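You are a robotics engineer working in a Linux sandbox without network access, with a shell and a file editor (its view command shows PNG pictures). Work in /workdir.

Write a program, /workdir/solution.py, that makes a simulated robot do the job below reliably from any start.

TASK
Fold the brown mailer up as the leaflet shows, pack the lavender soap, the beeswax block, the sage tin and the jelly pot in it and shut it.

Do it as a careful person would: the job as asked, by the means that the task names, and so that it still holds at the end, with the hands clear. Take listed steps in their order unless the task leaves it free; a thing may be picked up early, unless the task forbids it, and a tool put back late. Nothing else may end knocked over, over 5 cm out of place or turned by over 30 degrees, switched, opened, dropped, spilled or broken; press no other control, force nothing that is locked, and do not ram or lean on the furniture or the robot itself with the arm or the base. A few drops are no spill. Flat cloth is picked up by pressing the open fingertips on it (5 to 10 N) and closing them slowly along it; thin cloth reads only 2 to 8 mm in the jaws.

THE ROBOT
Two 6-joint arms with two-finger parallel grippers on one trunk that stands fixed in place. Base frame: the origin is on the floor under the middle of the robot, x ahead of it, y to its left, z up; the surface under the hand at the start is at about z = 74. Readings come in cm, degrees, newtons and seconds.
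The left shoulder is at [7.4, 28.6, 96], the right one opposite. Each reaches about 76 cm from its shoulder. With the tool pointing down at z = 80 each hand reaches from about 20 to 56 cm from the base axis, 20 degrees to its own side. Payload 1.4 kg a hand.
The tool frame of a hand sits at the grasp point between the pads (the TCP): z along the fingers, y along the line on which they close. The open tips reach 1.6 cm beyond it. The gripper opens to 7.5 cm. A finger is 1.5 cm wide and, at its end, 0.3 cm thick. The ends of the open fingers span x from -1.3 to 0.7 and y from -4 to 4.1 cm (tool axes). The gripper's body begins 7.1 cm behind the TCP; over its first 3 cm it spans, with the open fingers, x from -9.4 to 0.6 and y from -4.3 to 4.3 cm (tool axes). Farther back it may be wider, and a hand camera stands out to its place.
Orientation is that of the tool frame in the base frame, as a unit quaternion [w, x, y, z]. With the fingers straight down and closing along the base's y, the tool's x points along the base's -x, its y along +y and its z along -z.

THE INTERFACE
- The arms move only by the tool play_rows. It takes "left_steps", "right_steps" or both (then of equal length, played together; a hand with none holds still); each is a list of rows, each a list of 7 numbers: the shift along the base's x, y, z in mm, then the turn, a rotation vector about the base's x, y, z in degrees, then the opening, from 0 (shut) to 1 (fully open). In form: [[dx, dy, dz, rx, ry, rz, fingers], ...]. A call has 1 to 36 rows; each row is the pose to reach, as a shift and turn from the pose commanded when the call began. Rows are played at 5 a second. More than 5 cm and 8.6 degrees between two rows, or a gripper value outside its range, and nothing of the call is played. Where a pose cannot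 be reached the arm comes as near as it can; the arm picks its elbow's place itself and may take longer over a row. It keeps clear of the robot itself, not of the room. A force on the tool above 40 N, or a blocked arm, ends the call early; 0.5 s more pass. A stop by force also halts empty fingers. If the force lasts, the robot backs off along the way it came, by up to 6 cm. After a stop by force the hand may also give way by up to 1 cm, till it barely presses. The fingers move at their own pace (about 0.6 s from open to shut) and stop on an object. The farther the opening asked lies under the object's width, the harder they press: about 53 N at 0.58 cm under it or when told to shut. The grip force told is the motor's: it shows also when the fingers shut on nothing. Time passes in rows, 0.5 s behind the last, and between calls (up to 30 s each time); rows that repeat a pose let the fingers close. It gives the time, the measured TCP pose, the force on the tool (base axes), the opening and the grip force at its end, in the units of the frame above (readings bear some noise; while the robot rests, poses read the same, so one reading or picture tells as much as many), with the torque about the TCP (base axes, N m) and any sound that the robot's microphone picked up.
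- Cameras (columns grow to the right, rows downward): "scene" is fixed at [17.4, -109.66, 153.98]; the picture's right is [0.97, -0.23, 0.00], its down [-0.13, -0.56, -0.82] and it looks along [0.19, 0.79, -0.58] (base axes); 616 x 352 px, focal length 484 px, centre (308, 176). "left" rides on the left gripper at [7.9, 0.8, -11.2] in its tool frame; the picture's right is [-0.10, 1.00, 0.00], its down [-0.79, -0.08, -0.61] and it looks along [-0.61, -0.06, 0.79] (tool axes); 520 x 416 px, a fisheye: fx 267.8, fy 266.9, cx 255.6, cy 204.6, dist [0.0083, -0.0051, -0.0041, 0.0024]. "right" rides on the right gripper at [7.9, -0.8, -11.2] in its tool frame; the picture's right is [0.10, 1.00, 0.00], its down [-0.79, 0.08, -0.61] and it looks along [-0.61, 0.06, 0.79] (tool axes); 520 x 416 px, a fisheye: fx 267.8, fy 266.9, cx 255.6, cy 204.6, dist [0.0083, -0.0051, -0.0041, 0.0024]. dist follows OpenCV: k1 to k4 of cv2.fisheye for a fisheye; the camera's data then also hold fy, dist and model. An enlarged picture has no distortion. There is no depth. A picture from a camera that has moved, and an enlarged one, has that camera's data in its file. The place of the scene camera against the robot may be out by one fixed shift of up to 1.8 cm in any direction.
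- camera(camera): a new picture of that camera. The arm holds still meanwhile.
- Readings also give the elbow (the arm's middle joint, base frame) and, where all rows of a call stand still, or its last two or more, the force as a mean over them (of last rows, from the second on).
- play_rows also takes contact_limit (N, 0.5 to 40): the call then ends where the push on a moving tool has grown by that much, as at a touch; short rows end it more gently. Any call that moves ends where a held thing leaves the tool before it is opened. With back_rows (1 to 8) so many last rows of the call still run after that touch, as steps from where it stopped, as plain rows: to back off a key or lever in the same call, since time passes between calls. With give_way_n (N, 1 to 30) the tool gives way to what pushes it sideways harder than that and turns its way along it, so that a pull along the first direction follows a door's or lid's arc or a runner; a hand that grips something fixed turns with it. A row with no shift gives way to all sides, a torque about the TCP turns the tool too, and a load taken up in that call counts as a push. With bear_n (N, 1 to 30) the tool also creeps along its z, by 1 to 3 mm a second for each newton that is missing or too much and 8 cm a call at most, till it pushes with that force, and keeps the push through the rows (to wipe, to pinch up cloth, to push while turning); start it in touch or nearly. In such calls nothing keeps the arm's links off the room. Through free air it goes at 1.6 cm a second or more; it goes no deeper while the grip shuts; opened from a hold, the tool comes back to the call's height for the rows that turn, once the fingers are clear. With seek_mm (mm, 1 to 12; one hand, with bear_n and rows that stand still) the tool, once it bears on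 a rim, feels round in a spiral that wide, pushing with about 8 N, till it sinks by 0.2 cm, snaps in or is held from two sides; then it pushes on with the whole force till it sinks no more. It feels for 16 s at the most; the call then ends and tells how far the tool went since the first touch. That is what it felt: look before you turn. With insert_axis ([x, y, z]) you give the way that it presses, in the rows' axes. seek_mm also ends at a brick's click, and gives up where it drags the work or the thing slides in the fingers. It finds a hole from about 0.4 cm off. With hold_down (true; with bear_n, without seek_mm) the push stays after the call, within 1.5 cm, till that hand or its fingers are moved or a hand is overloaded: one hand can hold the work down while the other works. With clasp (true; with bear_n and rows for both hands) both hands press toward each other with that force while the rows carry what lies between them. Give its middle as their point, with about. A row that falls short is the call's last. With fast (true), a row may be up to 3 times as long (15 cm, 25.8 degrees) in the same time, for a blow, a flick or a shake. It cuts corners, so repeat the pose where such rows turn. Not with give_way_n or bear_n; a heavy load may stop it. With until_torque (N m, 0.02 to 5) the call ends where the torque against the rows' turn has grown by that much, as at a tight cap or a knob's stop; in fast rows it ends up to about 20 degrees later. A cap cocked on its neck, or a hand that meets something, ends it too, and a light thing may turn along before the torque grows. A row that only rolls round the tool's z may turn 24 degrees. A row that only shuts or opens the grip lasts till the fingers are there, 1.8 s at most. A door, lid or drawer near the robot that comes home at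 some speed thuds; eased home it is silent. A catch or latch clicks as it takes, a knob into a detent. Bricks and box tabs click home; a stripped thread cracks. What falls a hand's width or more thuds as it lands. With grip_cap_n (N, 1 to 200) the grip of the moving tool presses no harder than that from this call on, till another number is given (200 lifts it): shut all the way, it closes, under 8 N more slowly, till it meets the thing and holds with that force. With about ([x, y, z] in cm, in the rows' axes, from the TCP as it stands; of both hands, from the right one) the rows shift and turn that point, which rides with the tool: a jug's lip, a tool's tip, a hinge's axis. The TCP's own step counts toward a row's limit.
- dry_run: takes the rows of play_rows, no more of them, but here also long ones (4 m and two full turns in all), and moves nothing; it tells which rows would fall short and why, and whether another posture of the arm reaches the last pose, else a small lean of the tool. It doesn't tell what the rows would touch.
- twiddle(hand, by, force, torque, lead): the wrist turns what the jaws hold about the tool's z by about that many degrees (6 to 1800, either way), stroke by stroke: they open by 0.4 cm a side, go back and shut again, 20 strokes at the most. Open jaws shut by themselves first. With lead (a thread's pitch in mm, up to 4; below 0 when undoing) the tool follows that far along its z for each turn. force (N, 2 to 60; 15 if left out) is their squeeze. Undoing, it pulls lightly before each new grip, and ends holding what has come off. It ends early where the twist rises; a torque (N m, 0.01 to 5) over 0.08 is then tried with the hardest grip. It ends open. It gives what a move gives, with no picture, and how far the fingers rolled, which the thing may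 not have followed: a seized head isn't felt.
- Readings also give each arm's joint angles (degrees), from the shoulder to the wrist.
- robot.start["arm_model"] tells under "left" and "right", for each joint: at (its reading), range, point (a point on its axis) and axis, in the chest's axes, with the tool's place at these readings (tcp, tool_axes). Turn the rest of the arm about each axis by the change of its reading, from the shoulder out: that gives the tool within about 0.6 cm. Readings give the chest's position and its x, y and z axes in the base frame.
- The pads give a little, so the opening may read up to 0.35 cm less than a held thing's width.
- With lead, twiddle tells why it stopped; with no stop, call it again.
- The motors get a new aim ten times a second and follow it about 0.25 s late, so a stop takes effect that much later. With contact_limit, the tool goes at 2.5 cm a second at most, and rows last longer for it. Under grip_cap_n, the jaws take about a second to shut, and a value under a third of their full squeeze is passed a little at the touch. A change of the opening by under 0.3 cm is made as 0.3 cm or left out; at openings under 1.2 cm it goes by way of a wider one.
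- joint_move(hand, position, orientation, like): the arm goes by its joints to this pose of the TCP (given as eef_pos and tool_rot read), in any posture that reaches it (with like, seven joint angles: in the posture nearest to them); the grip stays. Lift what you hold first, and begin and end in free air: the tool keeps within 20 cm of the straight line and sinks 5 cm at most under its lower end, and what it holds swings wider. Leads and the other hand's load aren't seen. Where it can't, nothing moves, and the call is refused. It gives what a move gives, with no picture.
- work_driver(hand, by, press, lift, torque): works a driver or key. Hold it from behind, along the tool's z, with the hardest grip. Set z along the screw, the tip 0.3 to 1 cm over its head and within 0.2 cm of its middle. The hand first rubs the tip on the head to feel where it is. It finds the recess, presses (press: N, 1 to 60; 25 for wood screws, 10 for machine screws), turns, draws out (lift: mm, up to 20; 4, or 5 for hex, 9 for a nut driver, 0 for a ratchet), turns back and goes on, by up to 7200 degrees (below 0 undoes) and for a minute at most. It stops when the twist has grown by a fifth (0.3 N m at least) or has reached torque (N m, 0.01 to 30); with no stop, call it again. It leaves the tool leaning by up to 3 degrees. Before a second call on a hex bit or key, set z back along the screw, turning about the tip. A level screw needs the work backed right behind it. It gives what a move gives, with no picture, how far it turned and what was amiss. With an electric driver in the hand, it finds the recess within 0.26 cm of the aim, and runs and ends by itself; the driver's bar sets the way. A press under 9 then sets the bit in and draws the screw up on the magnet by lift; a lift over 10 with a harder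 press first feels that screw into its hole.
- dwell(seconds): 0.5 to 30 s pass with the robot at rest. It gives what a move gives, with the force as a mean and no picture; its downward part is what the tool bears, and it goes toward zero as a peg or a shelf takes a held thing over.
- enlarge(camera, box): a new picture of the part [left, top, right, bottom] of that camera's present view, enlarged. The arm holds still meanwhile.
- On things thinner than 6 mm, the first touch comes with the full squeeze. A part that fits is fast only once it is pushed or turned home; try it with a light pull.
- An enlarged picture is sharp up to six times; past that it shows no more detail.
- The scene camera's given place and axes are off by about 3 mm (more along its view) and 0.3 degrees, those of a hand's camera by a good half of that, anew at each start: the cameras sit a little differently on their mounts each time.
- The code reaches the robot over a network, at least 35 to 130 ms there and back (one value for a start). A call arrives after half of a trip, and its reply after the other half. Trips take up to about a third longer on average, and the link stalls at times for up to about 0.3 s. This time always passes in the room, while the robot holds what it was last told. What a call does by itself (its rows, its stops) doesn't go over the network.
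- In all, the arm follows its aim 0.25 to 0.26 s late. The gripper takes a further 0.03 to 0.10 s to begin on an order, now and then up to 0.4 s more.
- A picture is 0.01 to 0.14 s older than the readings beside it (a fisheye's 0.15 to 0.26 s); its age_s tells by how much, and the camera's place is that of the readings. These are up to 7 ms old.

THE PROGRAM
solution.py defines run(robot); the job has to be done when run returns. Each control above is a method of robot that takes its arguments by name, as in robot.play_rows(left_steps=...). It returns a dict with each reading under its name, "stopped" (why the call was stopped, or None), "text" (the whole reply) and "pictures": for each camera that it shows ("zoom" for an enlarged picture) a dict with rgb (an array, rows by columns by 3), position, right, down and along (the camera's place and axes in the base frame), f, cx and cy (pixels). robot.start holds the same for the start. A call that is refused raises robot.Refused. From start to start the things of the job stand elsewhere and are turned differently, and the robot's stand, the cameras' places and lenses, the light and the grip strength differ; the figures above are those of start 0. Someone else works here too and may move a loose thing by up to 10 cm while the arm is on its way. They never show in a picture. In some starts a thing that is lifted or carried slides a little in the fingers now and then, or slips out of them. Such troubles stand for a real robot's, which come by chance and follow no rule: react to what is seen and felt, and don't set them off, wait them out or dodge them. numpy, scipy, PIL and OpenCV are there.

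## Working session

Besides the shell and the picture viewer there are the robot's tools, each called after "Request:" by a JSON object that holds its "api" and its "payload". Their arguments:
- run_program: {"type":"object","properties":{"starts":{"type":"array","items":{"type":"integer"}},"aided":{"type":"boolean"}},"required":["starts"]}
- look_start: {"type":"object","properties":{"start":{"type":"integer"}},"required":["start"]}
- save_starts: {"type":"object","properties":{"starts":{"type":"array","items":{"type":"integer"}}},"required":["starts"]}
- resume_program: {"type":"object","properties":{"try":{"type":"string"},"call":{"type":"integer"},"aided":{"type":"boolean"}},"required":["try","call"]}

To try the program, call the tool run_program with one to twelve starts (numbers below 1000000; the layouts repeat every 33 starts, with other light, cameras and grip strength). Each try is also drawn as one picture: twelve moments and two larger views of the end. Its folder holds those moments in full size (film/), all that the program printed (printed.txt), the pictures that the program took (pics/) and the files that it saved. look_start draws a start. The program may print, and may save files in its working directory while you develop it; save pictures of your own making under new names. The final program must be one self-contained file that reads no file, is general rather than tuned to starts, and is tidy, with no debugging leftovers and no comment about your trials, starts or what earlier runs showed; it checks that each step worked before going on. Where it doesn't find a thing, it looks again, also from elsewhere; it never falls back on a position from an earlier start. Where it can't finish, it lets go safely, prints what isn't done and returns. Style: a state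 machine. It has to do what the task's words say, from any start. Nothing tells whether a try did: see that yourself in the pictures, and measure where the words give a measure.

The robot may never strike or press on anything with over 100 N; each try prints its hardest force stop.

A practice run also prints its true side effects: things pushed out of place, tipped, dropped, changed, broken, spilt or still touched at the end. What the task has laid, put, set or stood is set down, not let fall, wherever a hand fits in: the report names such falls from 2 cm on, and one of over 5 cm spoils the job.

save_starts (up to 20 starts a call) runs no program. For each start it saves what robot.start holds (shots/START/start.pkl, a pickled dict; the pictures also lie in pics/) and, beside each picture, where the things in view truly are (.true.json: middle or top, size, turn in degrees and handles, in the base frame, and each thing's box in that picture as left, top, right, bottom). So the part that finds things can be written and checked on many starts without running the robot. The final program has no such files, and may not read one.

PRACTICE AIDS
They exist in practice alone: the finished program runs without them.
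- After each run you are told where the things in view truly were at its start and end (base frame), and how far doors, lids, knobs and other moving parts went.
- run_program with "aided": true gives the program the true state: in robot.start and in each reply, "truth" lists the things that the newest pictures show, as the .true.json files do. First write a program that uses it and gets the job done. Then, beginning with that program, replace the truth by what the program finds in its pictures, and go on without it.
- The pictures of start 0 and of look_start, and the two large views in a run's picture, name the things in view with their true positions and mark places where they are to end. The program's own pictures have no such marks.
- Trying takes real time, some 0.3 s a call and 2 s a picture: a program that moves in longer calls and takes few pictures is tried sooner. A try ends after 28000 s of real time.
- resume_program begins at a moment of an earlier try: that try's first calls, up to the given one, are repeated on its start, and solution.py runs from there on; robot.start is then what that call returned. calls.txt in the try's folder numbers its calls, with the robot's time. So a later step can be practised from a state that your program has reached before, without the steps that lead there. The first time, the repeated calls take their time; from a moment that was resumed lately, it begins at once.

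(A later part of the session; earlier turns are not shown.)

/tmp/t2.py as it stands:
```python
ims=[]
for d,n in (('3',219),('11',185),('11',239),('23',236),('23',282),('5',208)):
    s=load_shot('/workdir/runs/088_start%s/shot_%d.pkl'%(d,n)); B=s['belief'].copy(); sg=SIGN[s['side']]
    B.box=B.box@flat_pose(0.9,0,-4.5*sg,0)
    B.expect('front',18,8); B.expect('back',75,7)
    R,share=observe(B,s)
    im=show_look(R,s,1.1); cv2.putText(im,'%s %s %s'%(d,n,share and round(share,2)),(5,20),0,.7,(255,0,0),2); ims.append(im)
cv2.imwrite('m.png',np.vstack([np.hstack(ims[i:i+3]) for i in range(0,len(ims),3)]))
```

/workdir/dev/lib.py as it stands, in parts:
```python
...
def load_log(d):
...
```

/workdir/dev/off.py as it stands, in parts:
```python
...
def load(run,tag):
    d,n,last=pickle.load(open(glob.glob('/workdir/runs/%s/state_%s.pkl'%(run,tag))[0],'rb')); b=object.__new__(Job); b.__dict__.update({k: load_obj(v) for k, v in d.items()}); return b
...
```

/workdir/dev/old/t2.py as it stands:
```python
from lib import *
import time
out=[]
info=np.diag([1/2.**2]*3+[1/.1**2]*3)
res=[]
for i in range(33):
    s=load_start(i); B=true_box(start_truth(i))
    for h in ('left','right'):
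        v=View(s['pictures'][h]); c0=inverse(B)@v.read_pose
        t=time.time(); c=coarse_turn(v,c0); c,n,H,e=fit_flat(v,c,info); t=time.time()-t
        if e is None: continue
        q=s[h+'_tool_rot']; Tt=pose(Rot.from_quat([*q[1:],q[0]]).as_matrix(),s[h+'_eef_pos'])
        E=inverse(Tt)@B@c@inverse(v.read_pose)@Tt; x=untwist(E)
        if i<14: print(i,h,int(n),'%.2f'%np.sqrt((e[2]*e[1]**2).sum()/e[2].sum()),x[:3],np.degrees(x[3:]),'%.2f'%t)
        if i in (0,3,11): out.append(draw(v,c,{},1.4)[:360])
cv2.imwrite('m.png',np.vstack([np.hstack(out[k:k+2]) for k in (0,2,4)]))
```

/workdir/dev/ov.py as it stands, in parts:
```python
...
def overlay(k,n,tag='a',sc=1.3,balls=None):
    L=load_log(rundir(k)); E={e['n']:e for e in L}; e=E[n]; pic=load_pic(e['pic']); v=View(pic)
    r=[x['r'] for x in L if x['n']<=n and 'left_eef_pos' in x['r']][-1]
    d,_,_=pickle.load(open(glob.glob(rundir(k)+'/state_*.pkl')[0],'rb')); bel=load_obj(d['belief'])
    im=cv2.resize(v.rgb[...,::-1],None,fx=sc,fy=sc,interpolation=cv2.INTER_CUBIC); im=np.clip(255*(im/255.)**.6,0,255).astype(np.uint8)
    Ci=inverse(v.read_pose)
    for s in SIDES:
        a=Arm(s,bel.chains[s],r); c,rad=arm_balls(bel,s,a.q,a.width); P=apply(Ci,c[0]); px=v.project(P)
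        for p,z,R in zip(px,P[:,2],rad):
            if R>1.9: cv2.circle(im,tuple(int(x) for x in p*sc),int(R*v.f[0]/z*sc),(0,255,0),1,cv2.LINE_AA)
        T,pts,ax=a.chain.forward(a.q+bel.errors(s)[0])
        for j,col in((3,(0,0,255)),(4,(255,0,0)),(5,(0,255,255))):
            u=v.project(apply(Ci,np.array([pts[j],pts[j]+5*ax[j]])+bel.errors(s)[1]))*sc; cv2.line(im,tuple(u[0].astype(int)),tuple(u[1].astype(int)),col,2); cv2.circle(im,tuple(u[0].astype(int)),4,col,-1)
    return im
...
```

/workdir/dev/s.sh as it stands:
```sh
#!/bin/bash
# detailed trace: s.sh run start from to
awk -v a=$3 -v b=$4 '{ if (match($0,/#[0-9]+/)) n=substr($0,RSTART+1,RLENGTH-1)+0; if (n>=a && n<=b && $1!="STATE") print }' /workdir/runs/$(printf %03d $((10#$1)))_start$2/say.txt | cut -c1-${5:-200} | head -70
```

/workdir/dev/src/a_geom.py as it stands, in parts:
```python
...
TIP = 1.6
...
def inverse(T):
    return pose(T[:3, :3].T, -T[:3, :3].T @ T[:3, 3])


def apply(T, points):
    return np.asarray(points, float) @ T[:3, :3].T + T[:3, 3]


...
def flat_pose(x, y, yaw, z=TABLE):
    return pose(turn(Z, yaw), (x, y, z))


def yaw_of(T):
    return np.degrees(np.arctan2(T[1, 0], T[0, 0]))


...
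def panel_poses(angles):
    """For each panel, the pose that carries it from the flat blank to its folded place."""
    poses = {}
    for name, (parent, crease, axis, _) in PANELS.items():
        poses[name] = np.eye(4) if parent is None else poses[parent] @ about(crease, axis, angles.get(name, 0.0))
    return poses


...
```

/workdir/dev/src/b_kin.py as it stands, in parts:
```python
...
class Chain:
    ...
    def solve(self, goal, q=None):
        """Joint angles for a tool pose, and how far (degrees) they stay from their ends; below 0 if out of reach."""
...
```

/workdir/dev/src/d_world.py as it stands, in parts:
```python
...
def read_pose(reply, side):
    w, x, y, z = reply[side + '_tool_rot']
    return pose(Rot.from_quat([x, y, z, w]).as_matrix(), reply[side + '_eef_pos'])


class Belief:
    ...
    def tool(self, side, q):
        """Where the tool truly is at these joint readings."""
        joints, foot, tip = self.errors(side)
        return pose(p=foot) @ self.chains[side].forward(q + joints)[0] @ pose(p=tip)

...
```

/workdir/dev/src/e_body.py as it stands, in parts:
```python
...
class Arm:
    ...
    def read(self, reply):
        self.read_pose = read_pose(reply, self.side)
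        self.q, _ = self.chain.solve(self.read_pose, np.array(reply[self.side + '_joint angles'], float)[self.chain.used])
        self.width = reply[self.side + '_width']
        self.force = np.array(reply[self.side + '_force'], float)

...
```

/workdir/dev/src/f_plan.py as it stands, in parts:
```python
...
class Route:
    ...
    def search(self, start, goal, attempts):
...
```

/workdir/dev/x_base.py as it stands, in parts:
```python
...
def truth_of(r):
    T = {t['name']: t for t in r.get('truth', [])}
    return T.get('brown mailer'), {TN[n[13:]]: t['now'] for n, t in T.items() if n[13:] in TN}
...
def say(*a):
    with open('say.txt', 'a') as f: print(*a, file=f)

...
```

```bash
cd /workdir/dev && ./s.sh 105 4 767 804 230 | grep -v "^#[0-9]* *cam" | head -50
```

```text
   #767 look l 0.55 [41.1 -0.2] -0.5 tuck 49~1(49)
#768 let_go<shut_lid r[-3. -10.3 9.2] lag[-0.1 0.1 0.] F[0 0 -1] w0.0 | 
   plan plan_shut<<genexpr><sh l 0.4 0s (20 -10 c86) (0 -10 c90) [ 5.6  1.5 26. ]
   plan plan_shut<<genexpr><sh r 0.1 0s (20 10 c-86) (0 10 c-90) [ 5.6 -1.5 26. ]
   plan post_watcher<shut_lid< l 0.0 0s (31 -58 c-159) (31 -58 c-159) [-7.9 14.  18.5]
   #771 look l 0.63 [41.1 -0.4] -0.7 
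   #775 look r 0.72 [41.1 -0.4] -0.7 
   plan plan_shut<shut_lid<shu r 0.1 0s (20 10 c-86) (0 10 c-90) [ 5.6 -1.5 26.1]
#776 shut_lid<shut r[5.4 -1.5 22.7] lag[0.2 0.1 0.4] F[3 3 2] w5.0 | 
#779 steer r[2.9 -1.6 20.2] lag[0.2 0.1 0.4] F[3 1 3] w5.3 | tuck 66 lid 9 back 91
   #780 look l 0.74 [41.1 -0.3] -0.9 lid 10~1(9) tuck 62~9(66)
   #781 look r 0.5 [41.1 -0.3] -0.9 tuck 62~3(66)
#782 steer r[1.5 -1.8 18.3] lag[0.7 0.4 0.9] F[-1 0 2] w5.3 | tuck 79 lid 15
   #783 look l 0.75 [41.1 -0.3] -0.7 lid 17~1(15) tuck 80~2(79)
   #784 look r 0.54 [41.2 -0.3] -0.8 
#785 steer r[1.6 -1.9 17.3] lag[0.3 0.4 0.8] F[-3 -3 3] w5.3 | tuck 87
   #786 look l 0.75 [41.2 -0.3] -0.8 lid 18~1(16) tuck 86~2(87)
   #787 look r 0.35 [41.2 -0.3] -0.8 
#788 steer r[1.3 -1.9 16.] lag[0.1 0.4 0.8] F[-4 -2 2] w5.0 | tuck 102 lid 18
   #789 look l 0.76 [41.2 -0.3] -0.8 lid 20~1(18) tuck 102~2(102)
   #790 look r 0.49 [41.2 -0.4] -0.8 
#791 steer r[0.8 -1.9 14.7] lag[-0. 0.4 0.8] F[-4 -2 3] w4.4 | tuck 116
   #792 look l 0.76 [41.2 -0.4] -0.9 lid 21~1(20) tuck 115~4(116)
   #793 look r 0.44 [41.2 -0.4] -0.9 tuck 115~4(116)
#794 steer r[0.5 -1.6 13.2] lag[-0.3 0.1 0.4] F[1 1 4] w4.5 | tuck 128 lid 24
   #795 look l 0.71 [41.2 -0.4] -0.9 lid 25~1(25) tuck 117~4(128)
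   #796 look r 0.43 [41.1 -0.3] -0.8 tuck 116~2(128)
#797 steer r[0.4 -1.7 11.3] lag[-0.9 0.3 0.2] F[3 2 5] w4.3 | tuck 141 lid 33 TIN [-2.7 -5.2  1.5] t0 POT [ 2.3 -5.8  2.2] t0
   #798 look l 0.7 [40.8 -0.3] -1.0 lid 35~1(32) tuck 117~9(136)
   #799 look r 0.5 [40.8 -0.3] -0.9 tuck 116~2(136)
#800 steer r[0. -1.6 10.4] lag[-1.6 0.3 -0.] F[4 2 3] w4.8 | tuck 136 lid 38
   #801 look l 0.68 [40.8 -0.3] -0.9 lid 39~1(38) tuck 109~4(136)
   #802 look r 0.49 [40.7 -0.3] -0.9 tuck 111~3(136)
#803 grip<leave_lid<shut_li r[-0.2 -1.7 10.4] lag[-1.2 0.2 -0.1] F[5 2 0] w7.5 | BOX 40.3 -0.4 -1 t0 lid 26 tuck 78 SOAP [-1.4  5.2  1.5] t0 BLOCK [-0.5 -0.   1.3] t0
#804 reach_for<leave_lid<sh r[-1.1 -1.8 20.7] lag[-0.3 0.4 0.2] F[1 0 -2] w7.5 | BOX 39.3 -0.4 -5 t0 lid 18 SOAP [-2.   5.2  1.5] t0 BLOCK [-1.5 -0.   1.3] t0 TIN [-4.  -5.   1.5] t0 POT [ 0.9 -6.   2.2] t0
#767 shut shut_lid !! #804 Tro the lid does not come down with its flap folded under @ shut_lid | BOX 39.3 -0.4 -5 boxerr[1.4 0.1 4.1] lid 18(b23) tuck 78(b72)
#804 recover | 
   plan plan_reopen<choose<reo l 0.0 0s (35 -23 c92) (35 -23 c92) [-5.2  1.6 15.6]
   plan plan_hold<choose<reope r 0.6 0s (5 29 c161) (5 29 c161) [-1.8 -9.1  6.8]
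```

```bash
cd /workdir/dev && ./s.sh 105 8 838 900 230 | head -70
```

```text
   #838 look l 0.68 [40.6 -0.5] -2.4 back 92~1(91) lid 9~1(10) tuck 73~3(74) wingL 93~2(94) wingR 91~6(90)
   #838 look r 0.62 [40.4 -0. ] -1.4 wingR 89~2(90)
   #841 look l 0.56 [40.5 -0.2] -1.6 
   #846 look r 0.69 [40.5 -0.2] -1.5 
   plan plan_shut<shut_lid<shu r 0.1 0s (13 10 c-87) (0 10 c-90) [ 2.2 -1.5 23.3]
#847 shut_lid<shut r[2. -1.6 19.6] lag[0.2 0.1 0.5] F[2 1 1] w5.6 | 
#850 steer r[0.9 -1.6 17.9] lag[0.4 0.1 0.1] F[2 0 2] w5.6 | tuck 84 lid 14
   #851 look l 0.65 [40.2 -0. ] -1.7 lid 15~1(14) tuck 83~2(84)
   #852 look r 0.6 [40.5 -0.1] -1.6 
#853 steer r[0.5 -2. 15.8] lag[0.3 0.5 1.2] F[-3 -2 0] w6.3 | tuck 100 lid 17
   #854 look l 0.69 [40.5 -0.1] -1.7 lid 16~1(17) tuck 101~3(100)
   #855 look r 0.61 [40.5 -0.1] -1.6 tuck 98~1(100)
#856 steer r[0.8 -2. 15.5] lag[-0. 0.4 1.1] F[-3 -2 0] w6.3 | tuck 105
   #857 look l 0.69 [40.5 -0.1] -1.7 lid 16~1(16) tuck 104~3(105)
   #858 look r 0.67 [40.6 -0.1] -1.6 tuck 103~1(105)
#859 steer r[0.6 -1.9 15.] lag[-0.2 0.4 0.9] F[-2 -2 2] w6.0 | tuck 101 lid 14
   #860 look l 0.67 [40.6 -0.1] -1.7 lid 13~1(14) tuck 103~3(101)
   #861 look r 0.61 [40.6 -0.1] -1.7 tuck 99~1(101)
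#862 steer r[1.9 -1.7 14.1] lag[-1.6 0.2 0.2] F[-2 -2 3] w5.3 | BOX 39.8 -0.3 -1 t0 tuck 119 lid 7 SOAP [-1.5  5.3  1.5] t0 BLOCK [-1.5  0.1  1.3] t0 TIN [-3.1 -5.2  1.5] t0 POT [ 1.8 -5.7  2.2] t0
   #863 look l 0.67 [40.2  0. ] -1.7 lid 5~1(7) tuck 111~5(119)
   #864 look r 0.57 [40.2  0. ] -1.7 tuck 118~1(120)
#868 steer r[1.6 -1.6 13.] lag[-2.3 0.1 0.8] F[4 1 3] w5.3 | tuck 122 lid 12
   #869 look l 0.63 [40.2  0.1] -1.7 lid 12~1(12) tuck 112~5(122)
   #870 look r 0.56 [40.1  0.1] -1.6 tuck 120~1(122)
#871 steer r[0.9 -1.6 11.9] lag[-2. 0.1 0.4] F[4 0 4] w5.3 | BOX 39.3 -0.1 -2 t0 tuck 127 lid 16 SOAP [-1.5  5.4  1.5] t0 BLOCK [-1.4  0.1  1.3] t0 TIN [-3.2 -5.2  1.5] t0 POT [ 1.8 -5.7  2.2] t0
   #872 look l 0.66 [39.8  0.2] -2.0 lid 16~1(16) tuck 113~6(127)
   #873 look r 0.47 [39.7  0.3] -1.9 tuck 113~6(127)
#874 steer r[-0. -1.6 10.9] lag[-2.3 0. -0.1] F[5 1 4] w5.2 | BOX 38.1 0.1 -3 t0 lid 21 tuck 129 SOAP [-2.1  5.5  1.5] t0 BLOCK [-2.2  0.3  1.3] t0 TIN [-3.9 -5.2  1.5] t0 POT [ 1.1 -5.9  2.2] t0
   #875 look l 0.62 [38.5  0.5] -3.2 lid 22~1(21) tuck 117~9(129)
   #876 look r 0.43 [38.4  0.5] -3.2 tuck 117~9(129)
#877 steer r[-0.6 -1.4 10.] lag[-2.3 -0.1 -0.3] F[4 2 2] w5.2 | BOX 35.7 0.5 -5 t0 lid 17 tuck 117 SOAP [-3.   5.9  1.5] t0 BLOCK [-3.2  0.3  1.3] t0 TIN [-4.8 -5.5  1.5] t0 POT [ 0.4 -6.   2.2] t0
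   #878 look l 0.18 [38.4  0.5] -3.2 lid 46~7(16) tuck 117~9(115)
   #879 look r 0.16 [38.4  0.5] -3.2 lid 46~7(16) tuck 117~9(114)
#880 steer r[-1. -1.4 9.4] lag[-1.5 -0. -0.9] F[2 1 5] w5.2 | lid 21 tuck 112
   #881 look l 0.48 [35.8  0.8] -5.2 back 116~3(91) lid 46~5(21) tuck 111~3(111)
   #882 look r 0.3 [35.8  0.8] -5.2 back 116~3(91) lid 46~5(21) tuck 111~3(111)
#883 steer r[-0.6 -1. 8.1] lag[-4.6 -0.5 -3.6] F[3 -2 10] w5.3 | BOX 34.2 1.1 -7 t0 lid 36 tuck 109 SOAP [-1.5  6.3  1.5] t0 BLOCK [-1.9  0.7  1.3] t0 TIN [-3.6 -5.2  1.5] t0 POT [ 1.7 -5.8  2.2] t0
   #884 look l 0.51 [34.8  1.3] -7.2 back 116~3(91) lid 59~7(36) tuck 117~9(109)
   #885 look r 0.18 [34.8  1.3] -7.2 back 116~3(91) lid 59~7(36) tuck 117~9(109)
#886 steer r[-0.1 -1.3 7.2] lag[-4.5 -0.2 -4.4] F[2 -2 12] w5.8 | lid 45 tuck 92
   #887 look l 0.45 [34.5  1.5] -8.3 back 116~3(91) lid 65~7(46) tuck 117~9(92)
   #888 look r 0.25 [34.5  1.5] -8.3 back 116~3(91) lid 65~7(46) tuck 117~9(92)
#889 steer r[-0. -1.3 6.9] lag[-3.4 -0.2 -5.] F[-1 -4 21] w6.8 | tuck 85 front 90
   #890 look l 0.45 [34.4  1.5] -8.3 back 116~3(91) lid 71~7(46) tuck 117~9(85)
   #891 look r 0.18 [34.4  1.5] -8.3 back 116~3(91) lid 71~7(46) tuck 117~9(85)
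#892 shut_lid r[-1.5 -1.2 9.4] lag[-4. -0.3 -3.4] F[-1 -2 25] w6.4 | BOX 31.4 1.7 -8 t0 lid 17 SOAP [-3.2  6.1  1.5] t0 BLOCK [-3.3  0.3  1.3] t0 TIN [-4.8 -5.7  1.5] t0 POT [ 0.6 -6.1  2.3] t0
#894 shut_lid r[-2.6 -0.6 10.3] lag[-2.5 -0.9 -1.5] F[1 -1 2] w6.3 | BOX 30.1 1.9 -8 t0 lid 12 SOAP [-4.4  6.1  1.5] t0 BLOCK [-4.6  0.4  1.3] t0 TIN [-6.1 -5.7  1.5] t0 POT [-0.7 -6.1  2.2] t0
#895 grip<leave_lid<shut_li r[-3.5 -0.6 10.3] lag[-1.6 -1. -1.5] F[1 0 1] w7.5 | lid 19 tuck 79
#896 reach_for<leave_lid<sh r[-4.7 -1.6 19.4] lag[-0.4 0.1 0.2] F[-1 0 -1] w7.5 | BOX 29.3 1.6 -9 t0 tuck 70 SOAP [-4.9  5.7  1.5] t0 BLOCK [-5.3  0.   1.3] t0 TIN [-6.9 -6.2  1.5] t0 POT [-1.4 -6.6  2.2] t0
#897 TRAVEL right True BOX 29.6 0.3 -5 t4 tuck 157 lid 11 SOAP [-4.8  4.4  2.6] t4 BLOCK [-4.8 -1.2  2.1] t4 TIN [-6.  -7.6  1.9] t4 POT [-0.5 -7.7  2.5] t4
   #898 look r 0.28 [34.4  1.5] -8.3 back 116~3(89) lid 55~35(11) tuck 80~15(157)
   #898 look r 0.39 [34.4  1.5] -8.3 back 116~6(89) lid 55~35(11) tuck 80~35(157) wingL 92~6(93) wingR 91~6(90)
#899 TRAVEL right True BOX 27.3 4.1 -42 t1 tuck 172 lid -15 SOAP [-3.5  6.5  1.6] t1 BLOCK [-6.9  1.8  1.4] t1 TIN [-11.7  -2.3   1.6] t1 POT [-7.6 -5.6  2.3] t1
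   #900 look r 0.24 [34.4  1.5] -8.3 back 116~6(90) lid 55~35(-15) tuck 80~35(172) wingL 92~6(93) wingR 91~6(90)
   #900 look r 0.25 [34.4  1.5] -8.3 back 116~6(90) lid 55~35(-15) tuck 80~35(172) wingL 92~6(93) wingR 91~6(90)
#838 shut shut_lid !! #900 Tro the mailer is not where it was @ inspect | BOX 27.3 4.2 -42 boxerr[7.1 -2.7 33.7] back 90(b116) lid -15(b55) tuck 172(b80) POT in[3.9 -6.1 2.3] err[18. -1.9 0.] TIN in[-1.4 -5.7 1.6] err[16.2 -6.2 0.
#900 recover | BOX 27.5 4.4 -45 back 90(b103) lid -2(b-24) tuck 104(b112)
   plan plan_twist<plan_haul<< l 0.8 0s (42 0 c179) (42 0 c179) [-6.2  9.5  8.4]
   plan plan_twist<plan_haul<< r inf 0s (0 0 c-180) (0 0 c-180) [-3.6 -9.5  9.4]
```

```bash
cd /workdir/dev && cat > st.py <<'E'
import re,sys,glob
# per shut attempt: true lid/tuck (believed) after each steer, box x
for run in sys.argv[1:]:
  for d in sorted(glob.glob('/workdir/runs/%s_*'%run),key=lambda s:int(s.split('start')[1])):
    try: L=open(d+'/say.txt').read().split('\n')
    except: continue
    out=[];lid=tuck=None;bx=None
    for l in L:
        if ' look ' in l: continue
        if re.match(r'#\d+ shut_lid<shut ',l) : out.append([])
        m=re.search(r'\| (.*)',l)
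        if m and l.startswith('#'):
            s=m.group(1)
            k=re.search(r'lid (-?\d+)',s); lid=k.group(1) if k else lid
            k=re.search(r'tuck (-?\d+)',s); tuck=k.group(1) if k else tuck
            k=re.search(r'BOX ([\d.]+)',s); nb=k.group(1) if k else None
            if re.match(r'#\d+ steer',l) and out: out[-1].append('%s/%s'%(lid,tuck)+('[%s]'%nb if nb else ''))
    for o in out:
        if o: print(d.split('/')[-1].replace('_start',':'),' '.join(o))
E
python3 st.py 102 105
```

```text
102:101 8/68 13/78 16/89 18/107 18/118 22/130 31/134 41/134 50/132 58/132 66/132 70/137
102:104 8/66 13/72 13/89 18/104 18/119 23/131 31/134 41/134 49/134 56/134 65/132 68/138
102:105 8/63 13/72 16/88 16/105 16/120 16/132 22/132 30/132 39/132[40.8] 48/132[40.5] 56/132 65/132
102:109 8/68 13/76 15/86 18/101 23/115 23/115 34/121 44/121 51/121 58/121 64/121 68/121
102:111 8/71 13/76 17/89 17/101 21/112 29/128 33/128 44/128 54/128 60/128 65/128 69/128
102:113 7/67 12/76 15/85 18/101 18/119 21/131 28/135 39/135 51/135 59/132 65/132 69/138[40.7]
102:118 8/67 13/76 16/89 19/105 19/116 36/116 39/116 45/116 51/116 57/116 62/116[41.7] 67/113
102:121 8/67 13/72 18/89 18/103 22/117 26/126 33/129 42/129 50/129 57/129 65/129 65/129
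102:122 8/66 12/74 15/86 18/104 18/119 20/129 30/134 40/134 48/134 59/134 66/134 70/140[40.4]
102:124 9/68 14/78 14/90 18/103 18/120 26/132 34/132 45/132 52/132 60/132 66/132 66/136[40.5]
102:128 8/70 12/76 15/88 18/108 18/118 24/133 32/135 43/135 51/135 57/135 64/135 67/139[41.3]
102:129 9/70 13/76 15/87 18/101 18/122 26/137 31/134 40/132 48/132 54/132 63/132 66/136
105:4 9/66 15/79 15/87 18/102 18/116 24/128 33/141 38/136
105:4 6/91 11/95 11/99 11/82 2/92 2/94 2/94
105:4 10/102 8/79 8/79 8/79[36.8] 4/86 6/86 6/86
105:8 9/67 14/78 14/88 17/104 17/118 25/134
105:8 14/84 17/100 17/105 14/101 7/119[39.8] 12/122 16/127[39.3] 21/129[38.1] 17/117[35.7] 21/112 36/109[34.2] 45/92 45/85
105:14 9/68 14/76 16/89 18/104 18/120 25/136 28/136 38/133 46/133 52/133
105:14 8/95 10/95 14/95 17/104 17/115 20/121 27/127 36/127 43/127 49/127 56/127 56/127
105:16 9/68 14/80 16/92 16/111 16/119 21/132[41.8] 31/134 42/134 53/134 60/134
105:16 8/93 12/93 16/100 19/103 19/113 24/123 33/129 42/129 49/129 55/129 61/129 61/129
105:135 8/70 13/73 18/90 18/105 20/116 25/122 32/122 44/122 51/122 58/122
105:135 8/88 13/88 17/94 20/102 22/110 30/122 34/129 42/129 50/129 57/129 63/129 67/129
105:136 9/66 14/73 17/86 17/104 17/119 24/131 30/131 40/131 40/131 45/131 54/131 60/131
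105:136 7/93 10/93 15/93 19/103 21/115 24/121 31/128 40/128 47/128 53/128 59/128 59/128
105:147 7/70 12/78 15/89 18/103 18/118 21/126 30/133 40/133 48/133 55/133
105:147 7/88 12/88 16/97 20/105 20/114 23/120 32/127 40/127 47/127 53/127 49/124 49/126 52/126 52/126
105:153 8/67 13/76 13/89 16/102 19/118 24/126 32/133 41/133 41/133 41/133 54/133 61/133
105:153 7/95 10/92 14/92 19/100 22/112 25/120 35/127 43/127 43/135 43/135 50/135 56/135 62/135[40.3] 62/135
105:156 8/66 14/78 14/91 18/106 18/121 24/136 33/136 43/133 51/130 59/130
105:156 7/94 7/92 16/96 19/104 23/112 23/120 34/125 43/125 50/127 56/127 60/127 60/127
105:163 8/64 13/74 18/91 18/107 18/119 23/133 33/136 41/136 48/136[40.9] 55/136
105:163 6/94 6/91 10/96 16/109 16/115 20/122 27/127 35/127 42/127 49/127 55/127 55/127
```

```bash
cd /workdir/dev && ./s.sh 105 4 833 869 200 | grep -v "^   plan" | head -40; echo; ./s.sh 105 156 914 950 200 | grep  "steer" | head -12
```

```text
   #833 look l 0.66 [39.5 -0.2] -4.9 tuck 63~1(61)
#834 let_go<shut_lid r[-2. -9.2 9.3] lag[-0.1 0. 0.] F[0 0 -2] w0.0 | 
   #838 look l 0.67 [39.5 -0.3] -5.0 
   #843 look r 0.75 [39.5 -0.3] -4.9 
#844 shut_lid<shut r[5.8 -1.6 21.8] lag[0.2 0.2 0.6] F[4 2 1] w5.5 | tuck 63
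#847 steer r[3.2 -1.6 18.7] lag[0.3 0.1 1.2] F[3 4 2] w5.5 | tuck 91 lid 6
   #848 look l 0.69 [39.4 -0.3] -5.2 lid 3~1(6) tuck 65~4(91)
   #849 look r 0.53 [39.4 -0.3] -5.1 tuck 84~2(91)
#850 steer r[2. -1.8 17.8] lag[0.3 0.3 1.3] F[2 2 2] w6.1 | tuck 95 lid 11
   #851 look l 0.72 [39.4 -0.3] -5.1 lid 12~1(11) tuck 92~2(95)
   #852 look r 0.56 [39.4 -0.3] -5.1 
#853 steer r[1.3 -2.2 16.6] lag[0.3 0.7 1.5] F[-2 0 0] w6.1 | tuck 99
   #854 look l 0.74 [39.5 -0.3] -5.1 lid 12~1(10) tuck 97~2(89)
   #855 look r 0.4 [39.5 -0.3] -5.1 tuck 97~2(78)
#856 steer r[1.5 -2.1 16.1] lag[-0.3 0.6 0.6] F[-2 -1 4] w5.9 | tuck 82
   #857 look l 0.72 [39.5 -0.3] -5.2 lid 10~1(9) tuck 101~4(82)
   #858 look r 0.56 [39.5 -0.3] -5.1 tuck 80~2(82)
#859 steer r[2.9 -2. 16.] lag[-2.2 0.5 -1.6] F[-2 -1 11] w5.7 | tuck 92 lid 2
   #860 look l 0.71 [39.5 -0.3] -5.1 lid 4~1(2) tuck 112~9(92)
   #861 look r 0.59 [39.5 -0.3] -5.1 tuck 93~2(93)
#862 steer r[2.7 -1.7 15.9] lag[-3.4 0.3 -3.1] F[1 0 14] w5.7 | tuck 94
   #863 look l 0.72 [39.5 -0.3] -5.1 lid 3~1(3) tuck 112~9(94)
   #864 look r 0.58 [39.5 -0.3] -5.1 tuck 94~2(94)
#865 steer r[2.9 -1.8 15.8] lag[-3.9 0.4 -3.9] F[0 -3 18] w5.7 | 
   #866 look l 0.72 [39.5 -0.3] -5.2 lid 4~1(3) tuck 112~9(96)
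   #867 look r 0.55 [39.5 -0.3] -5.1 tuck 95~2(96)
#868 grip<leave_lid<shut_li r[-0.1 -1.2 11.9] lag[-1. -0.2 -0.] F[2 0 1] w7.5 | BOX 37.9 -0.1 -3 t0 lid 9 tuck 78 back 91 SOAP [-2.8  5.3  1.5] t0 BLOCK [-1.6  0.   1.3] t0 TIN [-3.6 -5.1  1.5] t0 POT
#869 reach_for<leave_lid<sh r[-1. -1.3 21.1] lag[0. 0.1 -0.2] F[-2 -1 -1] w7.5 | BOX 37.1 -0.2 -6 t0 lid 3 SOAP [-3.3  5.1  1.5] t0 BLOCK [-2.5 -0.1  1.3] t0 TIN [-4.7 -5.2  1.5] t0 POT [ 0.3 -5.9  2.
#833 shut shut_lid !! #869 Tro the lid does not come down with its flap folded under @ shut_lid | BOX 37.1 -0.2 -6 boxerr[2.4 -0.1 0.9] lid 3 tuck 78(b72) POT in[2.8 -5.7 2.2] err[5.3 0.9 0.] TIN in[-
#869 recover | 

#924 steer l[3.3 1.6 18.6] lag[0.5 -0.1 1.4] F[2 -2 2] w5.6 | tuck 94 lid 7
#927 steer l[2.5 1.8 18.4] lag[0.3 -0.3 1.1] F[1 -1 2] w5.6 | tuck 92
#930 steer l[1.3 1.9 16.8] lag[0.4 -0.4 1.3] F[-1 0 2] w6.2 | tuck 96 lid 16
#933 steer l[1. 2. 15.5] lag[0.3 -0.5 1.3] F[-2 0 2] w5.9 | tuck 104 lid 19
#936 steer l[0.6 2. 14.4] lag[0.1 -0.5 1.1] F[-1 1 3] w5.5 | tuck 112 lid 23
#939 steer l[0.3 1.8 13.1] lag[0.5 -0.3 0.5] F[0 0 4] w5.5 | tuck 120
#942 steer l[-0.3 1.8 11.7] lag[0.1 -0.3 0.6] F[2 -1 4] w5.5 | tuck 125 lid 34
#945 steer l[-0.7 1.8 10.5] lag[0.3 -0.4 0.5] F[0 -2 4] w5.5 | lid 43
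#948 steer l[-1.1 1.9 9.7] lag[0.3 -0.5 0.6] F[1 -3 3] w5.5 | tuck 127 lid 50
```

```bash
cd /workdir/dev && cat t2.py | head -50; grep -n "BITE\|STRADDLES" src/*.py | head; grep -n "def spring" -A12 src/*.py | head -30; grep -n "def creased" -A10 src/*.py
```

```text
from off import *
k=int(sys.argv[1]); side=sys.argv[2]; n0=int(sys.argv[3]); n1=int(sys.argv[4])
L=load_log(rundir(k)); ls=sorted(int(re.findall(r'look_(\d+)',f)[0]) for f in glob.glob(rundir(k)+'/look_*.pkl'))
pr,shot,m0,a=load_look(k,[n for n in ls if n<=n0][-1]); B,_=observe(pr,shot); ch=B.chains[side]
print(B.box[:3,3],yaw_of(B.box),m0)
A={}
for e in L:
    m,a=truth_of(e['r']); A.update(a)
    if n0<=e['n']<=n1 and side+'_eef_pos' in e['r']:
        r=e['r']; q,_=ch.solve(read_pose(r,side),np.array(r[side+'_joint angles'],float)[ch.used])
        box=flat_pose(*(B.box[:2,3]+np.subtract(m['centre'][:2],m0['centre'][:2])),yaw_of(B.box)+m['yaw']-m0['yaw'])
        T=inverse(box)@B.tool(side,q); w=r[side+'_width']; tips=apply(T,[(0,w/2,TIP),(0,-w/2,TIP)]); tips=tips[np.argsort(tips[:,0])]
        P=panel_poses(A); lo=apply(inverse(P['tuck']),tips[0]); hi=apply(inverse(P['lid']),tips[1])
        print(e['n'],m['centre'][:2],'lid %.0f tuck %.0f'%(A['lid'],A['tuck']),'low d %.1f gap %.2f'%(lo[0]-24.38,-lo[2]),'high a %.1f gap %.2f'%(24.38-hi[0],-hi[2]),r[side+'_force'],r[side+'_grip_force'])
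src/j_fold.py:7:BITE = np.array([28.5, 0, 0])
src/j_fold.py:8:STRADDLES = [(v, tilt, back) for v in (0, 1.5) for tilt in (0, -10) for back in (1, -1)]
src/j_fold.py:362:    def straddling(self, side, lid, tuck, gape=0.0, bite=BITE, narrowest=0.0):
src/j_fold.py:373:        poses = [pad(low + v * SIGN[side] * Y, turn(Y, -lean) @ turn(X, tilt * SIGN[side]) @ -Z, back * Y, X, width) for v, tilt, back in STRADDLES]
src/j_fold.py:379:        poses = [pad(high + v * SIGN[side] * Y, turn(Y, -lean) @ turn(X, tilt * SIGN[side]) @ -Z, back * Y, -X, width) for v, tilt, back in STRADDLES]
src/j_fold.py:405:        bite = np.clip(apply(inverse(poses['tuck']), low), (26.9, 0, -0.6), (28.9, 0, 0.6)) if course.touching else BITE
src/i_hands.py:204:    def spring(self, crease, angle):
src/i_hands.py-205-        """The moment (N cm) with which a crease resists at this angle."""
src/i_hands.py-206-        most = max(angle, self.most[crease])
src/i_hands.py-207-        return MOMENT[crease.rstrip('LR')] * np.clip((angle - rest_of(most)) / max(most - rest_of(most), 13), 0, 1)
src/i_hands.py-208-
src/i_hands.py-209-    def creased(self, crease, angle, held=False):
src/i_hands.py-210-        """Notes how far a crease was bent; gives the angle at which it should come to rest."""
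src/i_hands.py-211-        self.most[crease] = max(self.most[crease], angle - 2 - (0 if held else 0.12 * angle))
src/i_hands.py-212-        return min(rest_of(self.most[crease]), angle)
src/i_hands.py-213-
src/i_hands.py-214-    def loaded(self, touch, folds):
src/i_hands.py-215-        """Fold angles and force as a touch holds the first of these folds; the other creases give."""
src/i_hands.py-216-        angles, crease = {**self.belief.angles, **folds}, next(iter(folds))
src/i_hands.py:209:    def creased(self, crease, angle, held=False):
src/i_hands.py-210-        """Notes how far a crease was bent; gives the angle at which it should come to rest."""
src/i_hands.py-211-        self.most[crease] = max(self.most[crease], angle - 2 - (0 if held else 0.12 * angle))
src/i_hands.py-212-        return min(rest_of(self.most[crease]), angle)
src/i_hands.py-213-
src/i_hands.py-214-    def loaded(self, touch, folds):
src/i_hands.py-215-        """Fold angles and force as a touch holds the first of these folds; the other creases give."""
src/i_hands.py-216-        angles, crease = {**self.belief.angles, **folds}, next(iter(folds))
src/i_hands.py-217-        point, towards = touch.at(angles)
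src/i_hands.py-218-        force = max(self.spring(crease, angles[crease]) / lever(angles, crease, point, towards), 0)
src/i_hands.py-219-        for name in np.array(NAMES)[ANCESTORS[NAMES.index(touch.panel)]]:
```

```bash
cd /workdir/dev && cat off.py | head -70; cat r.sh; ls ../runs/105_start4 | head -20; ls ../runs/105_start4 | wc -l; cat tab.py | head -30
```

```text
from lib import *
import base64,zlib,time
for f in ('x_base.py','x_t.py'): exec(open(f).read())
np.set_printoptions(precision=1,suppress=True,linewidth=200)
VERBOSE=[False]
def say(*a):
    if VERBOSE[0]: print(*a)
def offline(k,tag,cls=None):
    d,n,last=pickle.load(open(rundir(k)+'/state_%s.pkl'%tag,'rb')); b=object.__new__(cls or Hands); b.__dict__.update({k: load_obj(v) for k, v in d.items()})
    if not hasattr(b,'cloud'): b.cloud=np.array([[200.,0,0]]); b.holder=None; b.most=dict.fromkeys(NAMES,0.); b.keep=.66
    return b
def explain(b,c,**kw):
    for st,i in zip(c.stations,c.picks):
        Q,room=b.belief.postures(c.side,b.belief.box@st.poses[i:i+1]); C,r=arm_balls(b.belief,c.side,Q,st.grip); need=room_needed(st.grip,len(r))
        f=np.minimum(cKDTree(b.mailer(st.folds,st.spare)).query(C[0])[0]-.14,C[0,:,2]-TABLE)-r; k=np.argmin(np.where(need>0,f/np.maximum(need,.01),99))
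        br=b.arms[c.side].braced(Q,b.belief.box[:3,:3]@st.push); C2=np.concatenate([C,arm_balls(b.belief,c.side,br,st.grip)[0]],1); r2=np.r_[r,r]
        print('   ',*['%s %d'%(a,x) for a,x in st.folds.items() if abs(x-b.belief.angles[a])>3],describe(st.poses[i]),'q',Q[0].round().astype(int),'room %d'%room[0],'free %.1f/%.1f at'%(f[k],need[k]),apply(inverse(b.belief.box),C[0,k]),'plate %.1f'%room_to_plate(C2,r2)[0],'arm %.1f'%room_between(C2,r2,kw['others'])[0] if 'others' in kw else '','dis %.1f cost %.1f'%(st.dislike[i],b.awkwardness(c.side,st,wanted=np.arange(len(st.poses))==i,**kw)[i]))
def table(b,c,labels,**kw):
    C=np.array([b.awkwardness(c.side,st,**kw) for st in c.stations]).T
    R=np.array([b.belief.postures(c.side,b.belief.box@st.poses)[1] for st in c.stations]).T
    for l,row,r in zip(labels,C,R):
        if np.isfinite(row).sum()>=len(row)//2-1: print(l,' '.join('%5.1f'%x if np.isfinite(x) else ('  j%2d'%min(-q,99) if q<=3 else '  hit') for x,q in zip(row,r)))
class Fake:
    def __init__(s,i): s.start=load_start(i); s.n=0; s.last=s.start
def fresh(i,cls=None):
    b=(cls or Hands)(Fake(i)); T=start_truth(i); b.belief.box=true_box(T); b.things=make_things()
    for g in b.things:
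        t=T.get(g.name)
        if t: g.pose=flat_pose(*t['centre'][:2],t['yaw'])
    return b
def load(run,tag):
    d,n,last=pickle.load(open(glob.glob('/workdir/runs/%s/state_%s.pkl'%(run,tag))[0],'rb')); b=object.__new__(Job); b.__dict__.update({k: load_obj(v) for k, v in d.items()}); return b
def free(b):
    for g in b.things: g.pose=None
    b.far_end=b.mailer()[:,0].max(); b.mind()
def put(b,side,T,width=0):
    a=b.arms[side]; a.q=b.posture(side,b.belief.box@T); a.aim=a.q.copy(); a.push=np.zeros(3); a.width=a.grip=width
def draw_thing(im,view,camera,g,P,k,col):
    for p in view.project(apply(inverse(camera)@P,g.edges[:,0])): cv2.circle(im,tuple((p*k).astype(int)),1,col,-1)
def render(b,side,angles=None,extra=None,k=1.0):
    v=b.lenses[side]; cam=b.here(side)@b.mounts[side]; poses=panel_poses(angles or b.belief.angles); im=np.full((v.height,v.width,3),230,np.uint8)
    yy,xx=np.mgrid[0:v.height:2,0:v.width:2]; rays=v.rays(np.c_[xx.ravel(),yy.ravel()]); w,d=first_hit(poses,cam[:3,3],apply(cam,rays))
    col=np.array([[60,110,170]])*np.array([.55+.45*abs(poses[n][:3,2]@unit([.3,.5,.8])) for n in NAMES])[:,None]; col[NAMES.index('tuck')]=(60,160,60)
    c=np.where(w[:,None]<0,230,col[w])
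    for h in SIDES:
        B=hand_balls(b.arms[h].width)[0]; C=apply(inverse(cam)@b.here(h),B[:,:3])
        for p,r in zip(C,B[:,3]):
            t=rays@p; hit=(p@p-t*t<r*r)&(t<d)&(t>3); c[hit]=50
    return cv2.resize(c.reshape(*yy.shape,3).astype(np.uint8),None,fx=2*k,fy=2*k)
#!/bin/bash
# runs a snippet (stdin) with off.py loaded
cd /workdir/dev; (echo "exec(open('off.py').read())"; cat) > /workdir/dev/_r$$.py; OMP_NUM_THREADS=1 python3 _r$$.py 2>&1 | cut -c1-${1:-200} | tail -n ${2:-70}; rm _r$$.py
brief.txt
calls.txt
film
film.png
log.pkl
pics
printed.txt
say.txt
shot_108.pkl
shot_11.pkl
shot_113.pkl
shot_129.pkl
shot_13.pkl
shot_131.pkl
shot_137.pkl
shot_146.pkl
shot_15.pkl
shot_152.pkl
shot_154.pkl
shot_159.pkl
234
exec(open('off.py').read())
def tab(run,S,a,b_):
    A={}
    for e in load_log('/workdir/runs/'+run):
        m,t=truth_of(e['r']); A.update(t)
        if a<=e['n']<=b_ and e['name']!='camera' and 'inner'+S in A:
            o,t,i=[A[k+S] for k in ('outer','top','inner')]; p=apply(panel_poses({'outerL':o,'topL':t,'innerL':i})['innerL'],(3,23.17,.14))
            h='left' if S=='L' else 'right'
            if t+i>160: print(run,e['n'],o,t,i,'tab v %.2f z %.2f'%(p[1],p[2]),'ears',A['frontear'+S],A['backear'+S],'walls',A['front'],A['back'],'w',e['r'].get(h+'_width'),e['r'].get(h+'_grip_force'),e['r'].get(h+'_force'),'click'*('click' in e['r']['text']))
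if __name__=='__main__':
    for a in sys.argv[1:]:
        r,S,x,y=a.split(':'); tab(r,S,int(x),int(y))
```

```bash
cd /workdir/dev && cat > bite.py <<'E'
exec(open('off.py').read())
def go(run):
    d='/workdir/runs/'+run; L=open(d+'/say.txt').read().split('\n')
    steers={int(m.group(1)):m.group(2) for l in L for m in [re.match(r'#(\d+) steer (\w)\[',l)] if m}
    begins=[int(m.group(1)) for l in L for m in [re.match(r'#(\d+) shut_lid<shut ',l)] if m]
    states=sorted(int(re.findall(r'state_(\d+)',f)[0]) for f in glob.glob(d+'/state_*.pkl'))
    A={}; out=''; B=None
    for e in load_log(d):
        m,a=truth_of(e['r']); A.update(a)
        if m: M=m
        if e['n'] in begins:
            if out: print(run,out)
            out=''; B=load(run,[s for s in states if s<=e['n']][-1]).belief; m0=M
        if e['n'] in steers:
            side={'l':'left','r':'right'}[steers[e['n']]]; ch=B.chains[side]; r=e['r']
            q,_=ch.solve(read_pose(r,side),np.array(r[side+'_joint angles'],float)[ch.used])
            box=flat_pose(*(B.box[:2,3]+np.subtract(M['centre'][:2],m0['centre'][:2])),yaw_of(B.box)+M['yaw']-m0['yaw'])
            T=inverse(box)@B.tool(side,q); w=r[side+'_width']; tips=apply(T,[(0,w/2,TIP),(0,-w/2,TIP)]); tips=tips[np.argsort(tips[:,0])]
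            P=panel_poses(A); lo=apply(inverse(P['tuck']),tips[0]); hi=apply(inverse(P['lid']),tips[1])
            out+=' %.0f/%.0f:%.1f,%.1f'%(A['lid'],A['tuck'],lo[0]-24.38,-hi[2])
    if out: print(run,out)
for a in sys.argv[1:]: go(a)
E
OMP_NUM_THREADS=1 python3 bite.py 105_start4 105_start8 105_start156 105_start163 105_start14 105_start153 105_start135 2>&1 | cut -c1-220 | tail -20
```

```text
105_start4  9/66:3.6,2.1 15/79:3.6,1.7 16/87:3.4,1.7 18/102:3.3,1.4 20/116:4.0,0.4 24/128:4.6,0.2 33/141:5.2,0.2 38/136:5.8,0.2
105_start4  6/91:4.2,1.2 11/95:4.7,1.3 11/99:5.5,0.5 9/82:5.2,0.3 2/92:5.3,0.3 3/94:5.5,0.2 3/96:5.5,0.2
105_start4  10/102:4.0,1.5 8/79:5.5,0.4 9/78:4.8,0.5 7/81:4.6,0.4 4/86:4.9,0.3 6/86:4.9,0.2 6/86:4.9,0.2
105_start8  9/67:3.5,2.1 14/78:3.4,1.6 15/88:3.3,1.5 17/104:3.2,1.2 18/118:4.1,0.1 25/134:5.0,-0.2
105_start8  14/84:4.7,0.8 17/100:5.4,0.7 16/105:5.4,0.7 14/101:6.1,-0.1 7/119:6.4,-0.1 12/122:6.9,-0.3 16/127:7.2,-0.4 21/129:7.5,-0.4 17/117:8.1,-0.3 21/112:7.8,-0.3 36/109:7.8,-0.4 45/92:6.3,-0.5 46/85:6.2,-0.3
105_start156  8/66:3.6,2.1 14/78:3.4,1.3 16/91:3.2,1.3 18/106:3.0,1.0 18/121:3.9,-0.1 24/136:4.5,-0.2 33/135:4.6,-0.1 43/133:4.8,-0.1 51/130:4.9,-0.0 59/130:4.6,0.0
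105_start156  7/94:4.3,1.1 9/92:4.9,0.5 16/96:5.0,0.8 19/104:4.8,0.7 23/112:4.7,0.4 24/120:5.3,-0.1 34/125:5.1,-0.1 43/127:5.1,0.0 50/127:5.1,0.0 56/127:5.1,0.1 60/127:5.1,0.2 61/127:5.2,0.1
105_start163  8/64:3.4,2.0 13/74:3.5,1.5 18/91:3.3,1.4 20/107:3.2,1.1 17/119:4.2,-0.1 23/133:5.1,-0.3 33/136:5.1,-0.3 41/137:5.4,-0.3 48/136:5.6,-0.3 55/135:5.5,-0.3
105_start163  6/94:4.5,0.8 7/91:5.6,0.0 10/96:6.0,-0.1 16/109:5.8,0.1 16/115:5.8,-0.4 20/122:6.3,-0.5 27/127:6.6,-0.6 35/127:6.6,-0.6 42/127:6.6,-0.6 49/127:6.5,-0.5 55/127:6.4,-0.5 56/127:6.5,-0.5
105_start14  9/68:3.8,1.7 14/76:3.5,1.7 16/89:3.4,1.6 18/104:3.2,1.3 17/120:4.0,0.1 25/136:4.8,-0.1 28/137:4.7,0.0 38/133:5.3,0.2 46/133:5.5,0.1 52/133:5.5,0.2
105_start14  8/95:3.9,1.4 10/94:4.7,0.9 14/96:4.7,1.1 17/104:4.6,1.2 17/115:5.1,0.3 20/121:5.6,0.2 27/127:6.0,0.2 36/127:6.1,0.3 43/127:6.1,0.3 49/127:6.1,0.3 56/127:6.1,0.3 57/127:6.2,0.2
105_start153  8/67:3.6,2.1 13/76:3.4,1.7 14/89:3.3,1.6 16/102:3.3,1.5 19/118:4.1,0.3 24/126:4.6,0.1 32/133:4.9,0.2 41/134:5.1,0.2 42/134:5.1,0.2 43/134:5.0,0.2 54/132:4.7,0.2 61/132:4.6,0.2
105_start153  7/95:3.9,1.6 10/92:4.2,1.3 14/91:4.6,1.3 19/100:4.4,1.3 22/112:4.3,0.8 25/120:5.0,0.4 35/127:5.0,0.4 43/128:5.1,0.4 42/135:5.0,0.3 43/135:5.1,0.3 50/135:5.0,0.3 56/135:5.1,0.4 62/135:5.1,0.4 62/135:5.1,0.4
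105_start135  8/70:3.6,2.0 13/73:3.4,2.1 18/90:3.2,1.8 19/105:3.1,1.6 20/116:3.2,1.0 25/122:3.9,0.3 32/123:4.2,0.3 44/121:4.4,0.3 51/124:4.2,0.4 58/123:4.2,0.4
105_start135  8/88:3.7,1.7 13/87:3.8,1.6 17/94:3.7,1.7 20/102:3.6,1.4 22/110:3.6,0.8 30/122:3.6,0.2 34/129:3.9,0.2 42/128:3.9,0.2 50/128:3.9,0.2 57/128:3.9,0.2 63/128:3.9,0.3 67/128:3.9,0.2
```

```bash
cd /workdir/dev && grep -n "def fix\|def loosen\|def expect\|def nudged" -A9 src/c_fit.py src/d_world.py | cut -c1-190 | head -60; grep -n "def doubt\|def digest\|def misjudged\|def inspect\|def locate_mailer" -A30 src/h_look.py | cut -d- -f2- | cut -c1-190 | head -170
```

```text
src/d_world.py:115:    def expect(self, name, angle, spread):
src/d_world.py-116-        i = FOLDS.start + NAMES.index(name)
src/d_world.py-117-        self.x[i] = angle
src/d_world.py-118-        self.reset(i, spread)
src/d_world.py-119-        self.fixed -= {name}
src/d_world.py-120-
src/d_world.py:121:    def fix(self, names, angle):
src/d_world.py-122-        """These folds stay at this angle till they are expected at another."""
src/d_world.py-123-        for name in names:
src/d_world.py-124-            self.expect(name, angle, 0.2)
src/d_world.py-125-        self.fixed |= set(names)
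src/d_world.py-126-
src/d_world.py:127:    def loosen(self, names, spread):
src/d_world.py-128-        for name in set(names) - self.fixed:
src/d_world.py-129-            self.expect(name, self.angles[name], max(spread, self.doubts[name]))
src/d_world.py-130-
src/d_world.py-131-    def forget_place(self, shift, degrees):
src/d_world.py-132-        for i, spread in ((36, shift), (37, shift), (41, np.radians(degrees))):
src/d_world.py-133-            self.reset(i, spread)
src/d_world.py-134-
src/d_world.py:135:    def nudged(self, shift, degrees):
src/d_world.py-136-        """The mailer may have slid by about this much."""
src/d_world.py-137-        for i, spread in ((36, shift), (37, shift), (41, np.radians(degrees))):
src/d_world.py-138-            self.P[i, i] += spread ** 2
src/d_world.py-139-
src/d_world.py-140-    def joints_moved(self, side, travel):
src/d_world.py-141-        """The play in a joint is taken up anew as it moves."""
src/d_world.py-142-        k = 18 * SIDES.index(side) + 12
src/d_world.py-143-        keep = np.ones(len(self.x))
src/d_world.py-144-        keep[k:k + 6] = np.exp(-np.abs(travel) / 6.0)
95:    def doubt(self):
        """Allows that the mailer has slid a little, and that the folds last worked on did not come out as expected."""
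        self.belief.nudged(1.2, 4)
        self.belief.loosen([name for name, doubt in self.belief.doubts.items() if doubt > 6.5], 35)
        self.belief.loosen([name for name, angle in self.belief.angles.items() if abs(angle) > 5], 6)

    def glance(self, side):
        """Looks at the mailer from where a hand is; gives the picture, or None if that does not show it about where it was."""
        shot = self.shoot(side)
        share = self.digest(shot)
        if share is None or share >= FOUND:
            return shot
        self.doubt()
        return shot if (self.digest(shot, SURE) or 0) >= SURE else None

    def watch(self, side):
        shot = self.glance(side)
        if not shot:
            raise Trouble('the mailer is not where it was')
        return shot

    def arrive(self, side, way):
        """Takes a hand to a pose and looks at the mailer from there, or from above if it shows badly from there."""
        self.bring(side, way)
        self.settle([side])
        if not self.glance(side):
            if (self.digest(self.overlook(side, self.belief.box[:3, 3], 32, 25), SURE) or 0) < SURE:
                raise Trouble('the mailer is not where it was')
            self.bring(side, way)
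            self.settle([side])

126:    def locate_mailer(self, shots, shift, degrees):
        """Searches these pictures for the mailer; tells whether it was found."""
        before = self.belief.copy()
        if shift:
            self.belief.box = search_mailer([self.sight(shot) for shot in shots], self.belief.angles, self.belief.box, shift, degrees)
        self.belief.forget_place(2.0, 4.0)
        if max(self.digest(shot) or 0 for shot in shots) > SURE:
            return True
        self.belief = before
        return False

    def locate_goods(self, shots):
        """Takes each missing thing to lie where these pictures agree best that it does."""
        for thing in reversed(self.things):
            if thing.pose is None:
                taken = np.array([other.pose[:3, 3] for other in self.things if other.pose is not None] + [0 * Z])
                found = [(place, score) for shot in shots for place, score in thing.sightings(*self.sight(shot))
                         if cdist([place[:3, 3]], taken).min() > 3.2]
                if found:
                    places, scores = map(np.array, zip(*found))
                    votes = (cdist(places[:, :2, 3], places[:, :2, 3]) < 4.5) * scores ** 2
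                    near = votes[votes.sum(axis=1).argmax()]
                    if near.sum() > thing.least ** 2:
                        thing.pose = flat_pose(*(near @ places[:, :2, 3] / near.sum()), yaw_of(places[near.argmax()]))

    def clearness(self, side, T, name, angle):
        """How much a hand's camera would tell of a fold."""
        view, camera, angles = self.lenses[side], T @ self.mounts[side], {**self.belief.angles, name: angle}
        edges = visible_edges(view, camera, angles)
        edges = subset(edges, edges['pixel'][:, 1] < 160 + 1.4 * np.abs(edges['pixel'][:, 0] - view.centre[0]))
        balls = self.balls(OTHER[side])
-
178:    def inspect(self, side, name):
        """Measures a fold, from new places till a picture agrees with what was expected or with another picture."""
        guesses, used, misses = [(self.belief.angles[name], np.clip(1.5 * self.belief.doubts[name], 6, 15))], [], 0
        for _ in range(4):
            used.append(self.vantage(side, name, used))
            self.bring(side, Way(used[-1], 0))
            self.belief.expect(name, guesses[0][0], 35)
            misses += not self.glance(side)
            if misses > 1:
                raise Trouble('the mailer is not where it was')
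            angle = self.belief.angles[name]
            if self.belief.doubts[name] < 6:
                if any(abs(angle - guess) < within for guess, within in guesses):
                    return angle
                guesses.append((angle, 6))
        self.belief.expect(name, guesses[-1][0], 8)
        return guesses[-1][0]
```

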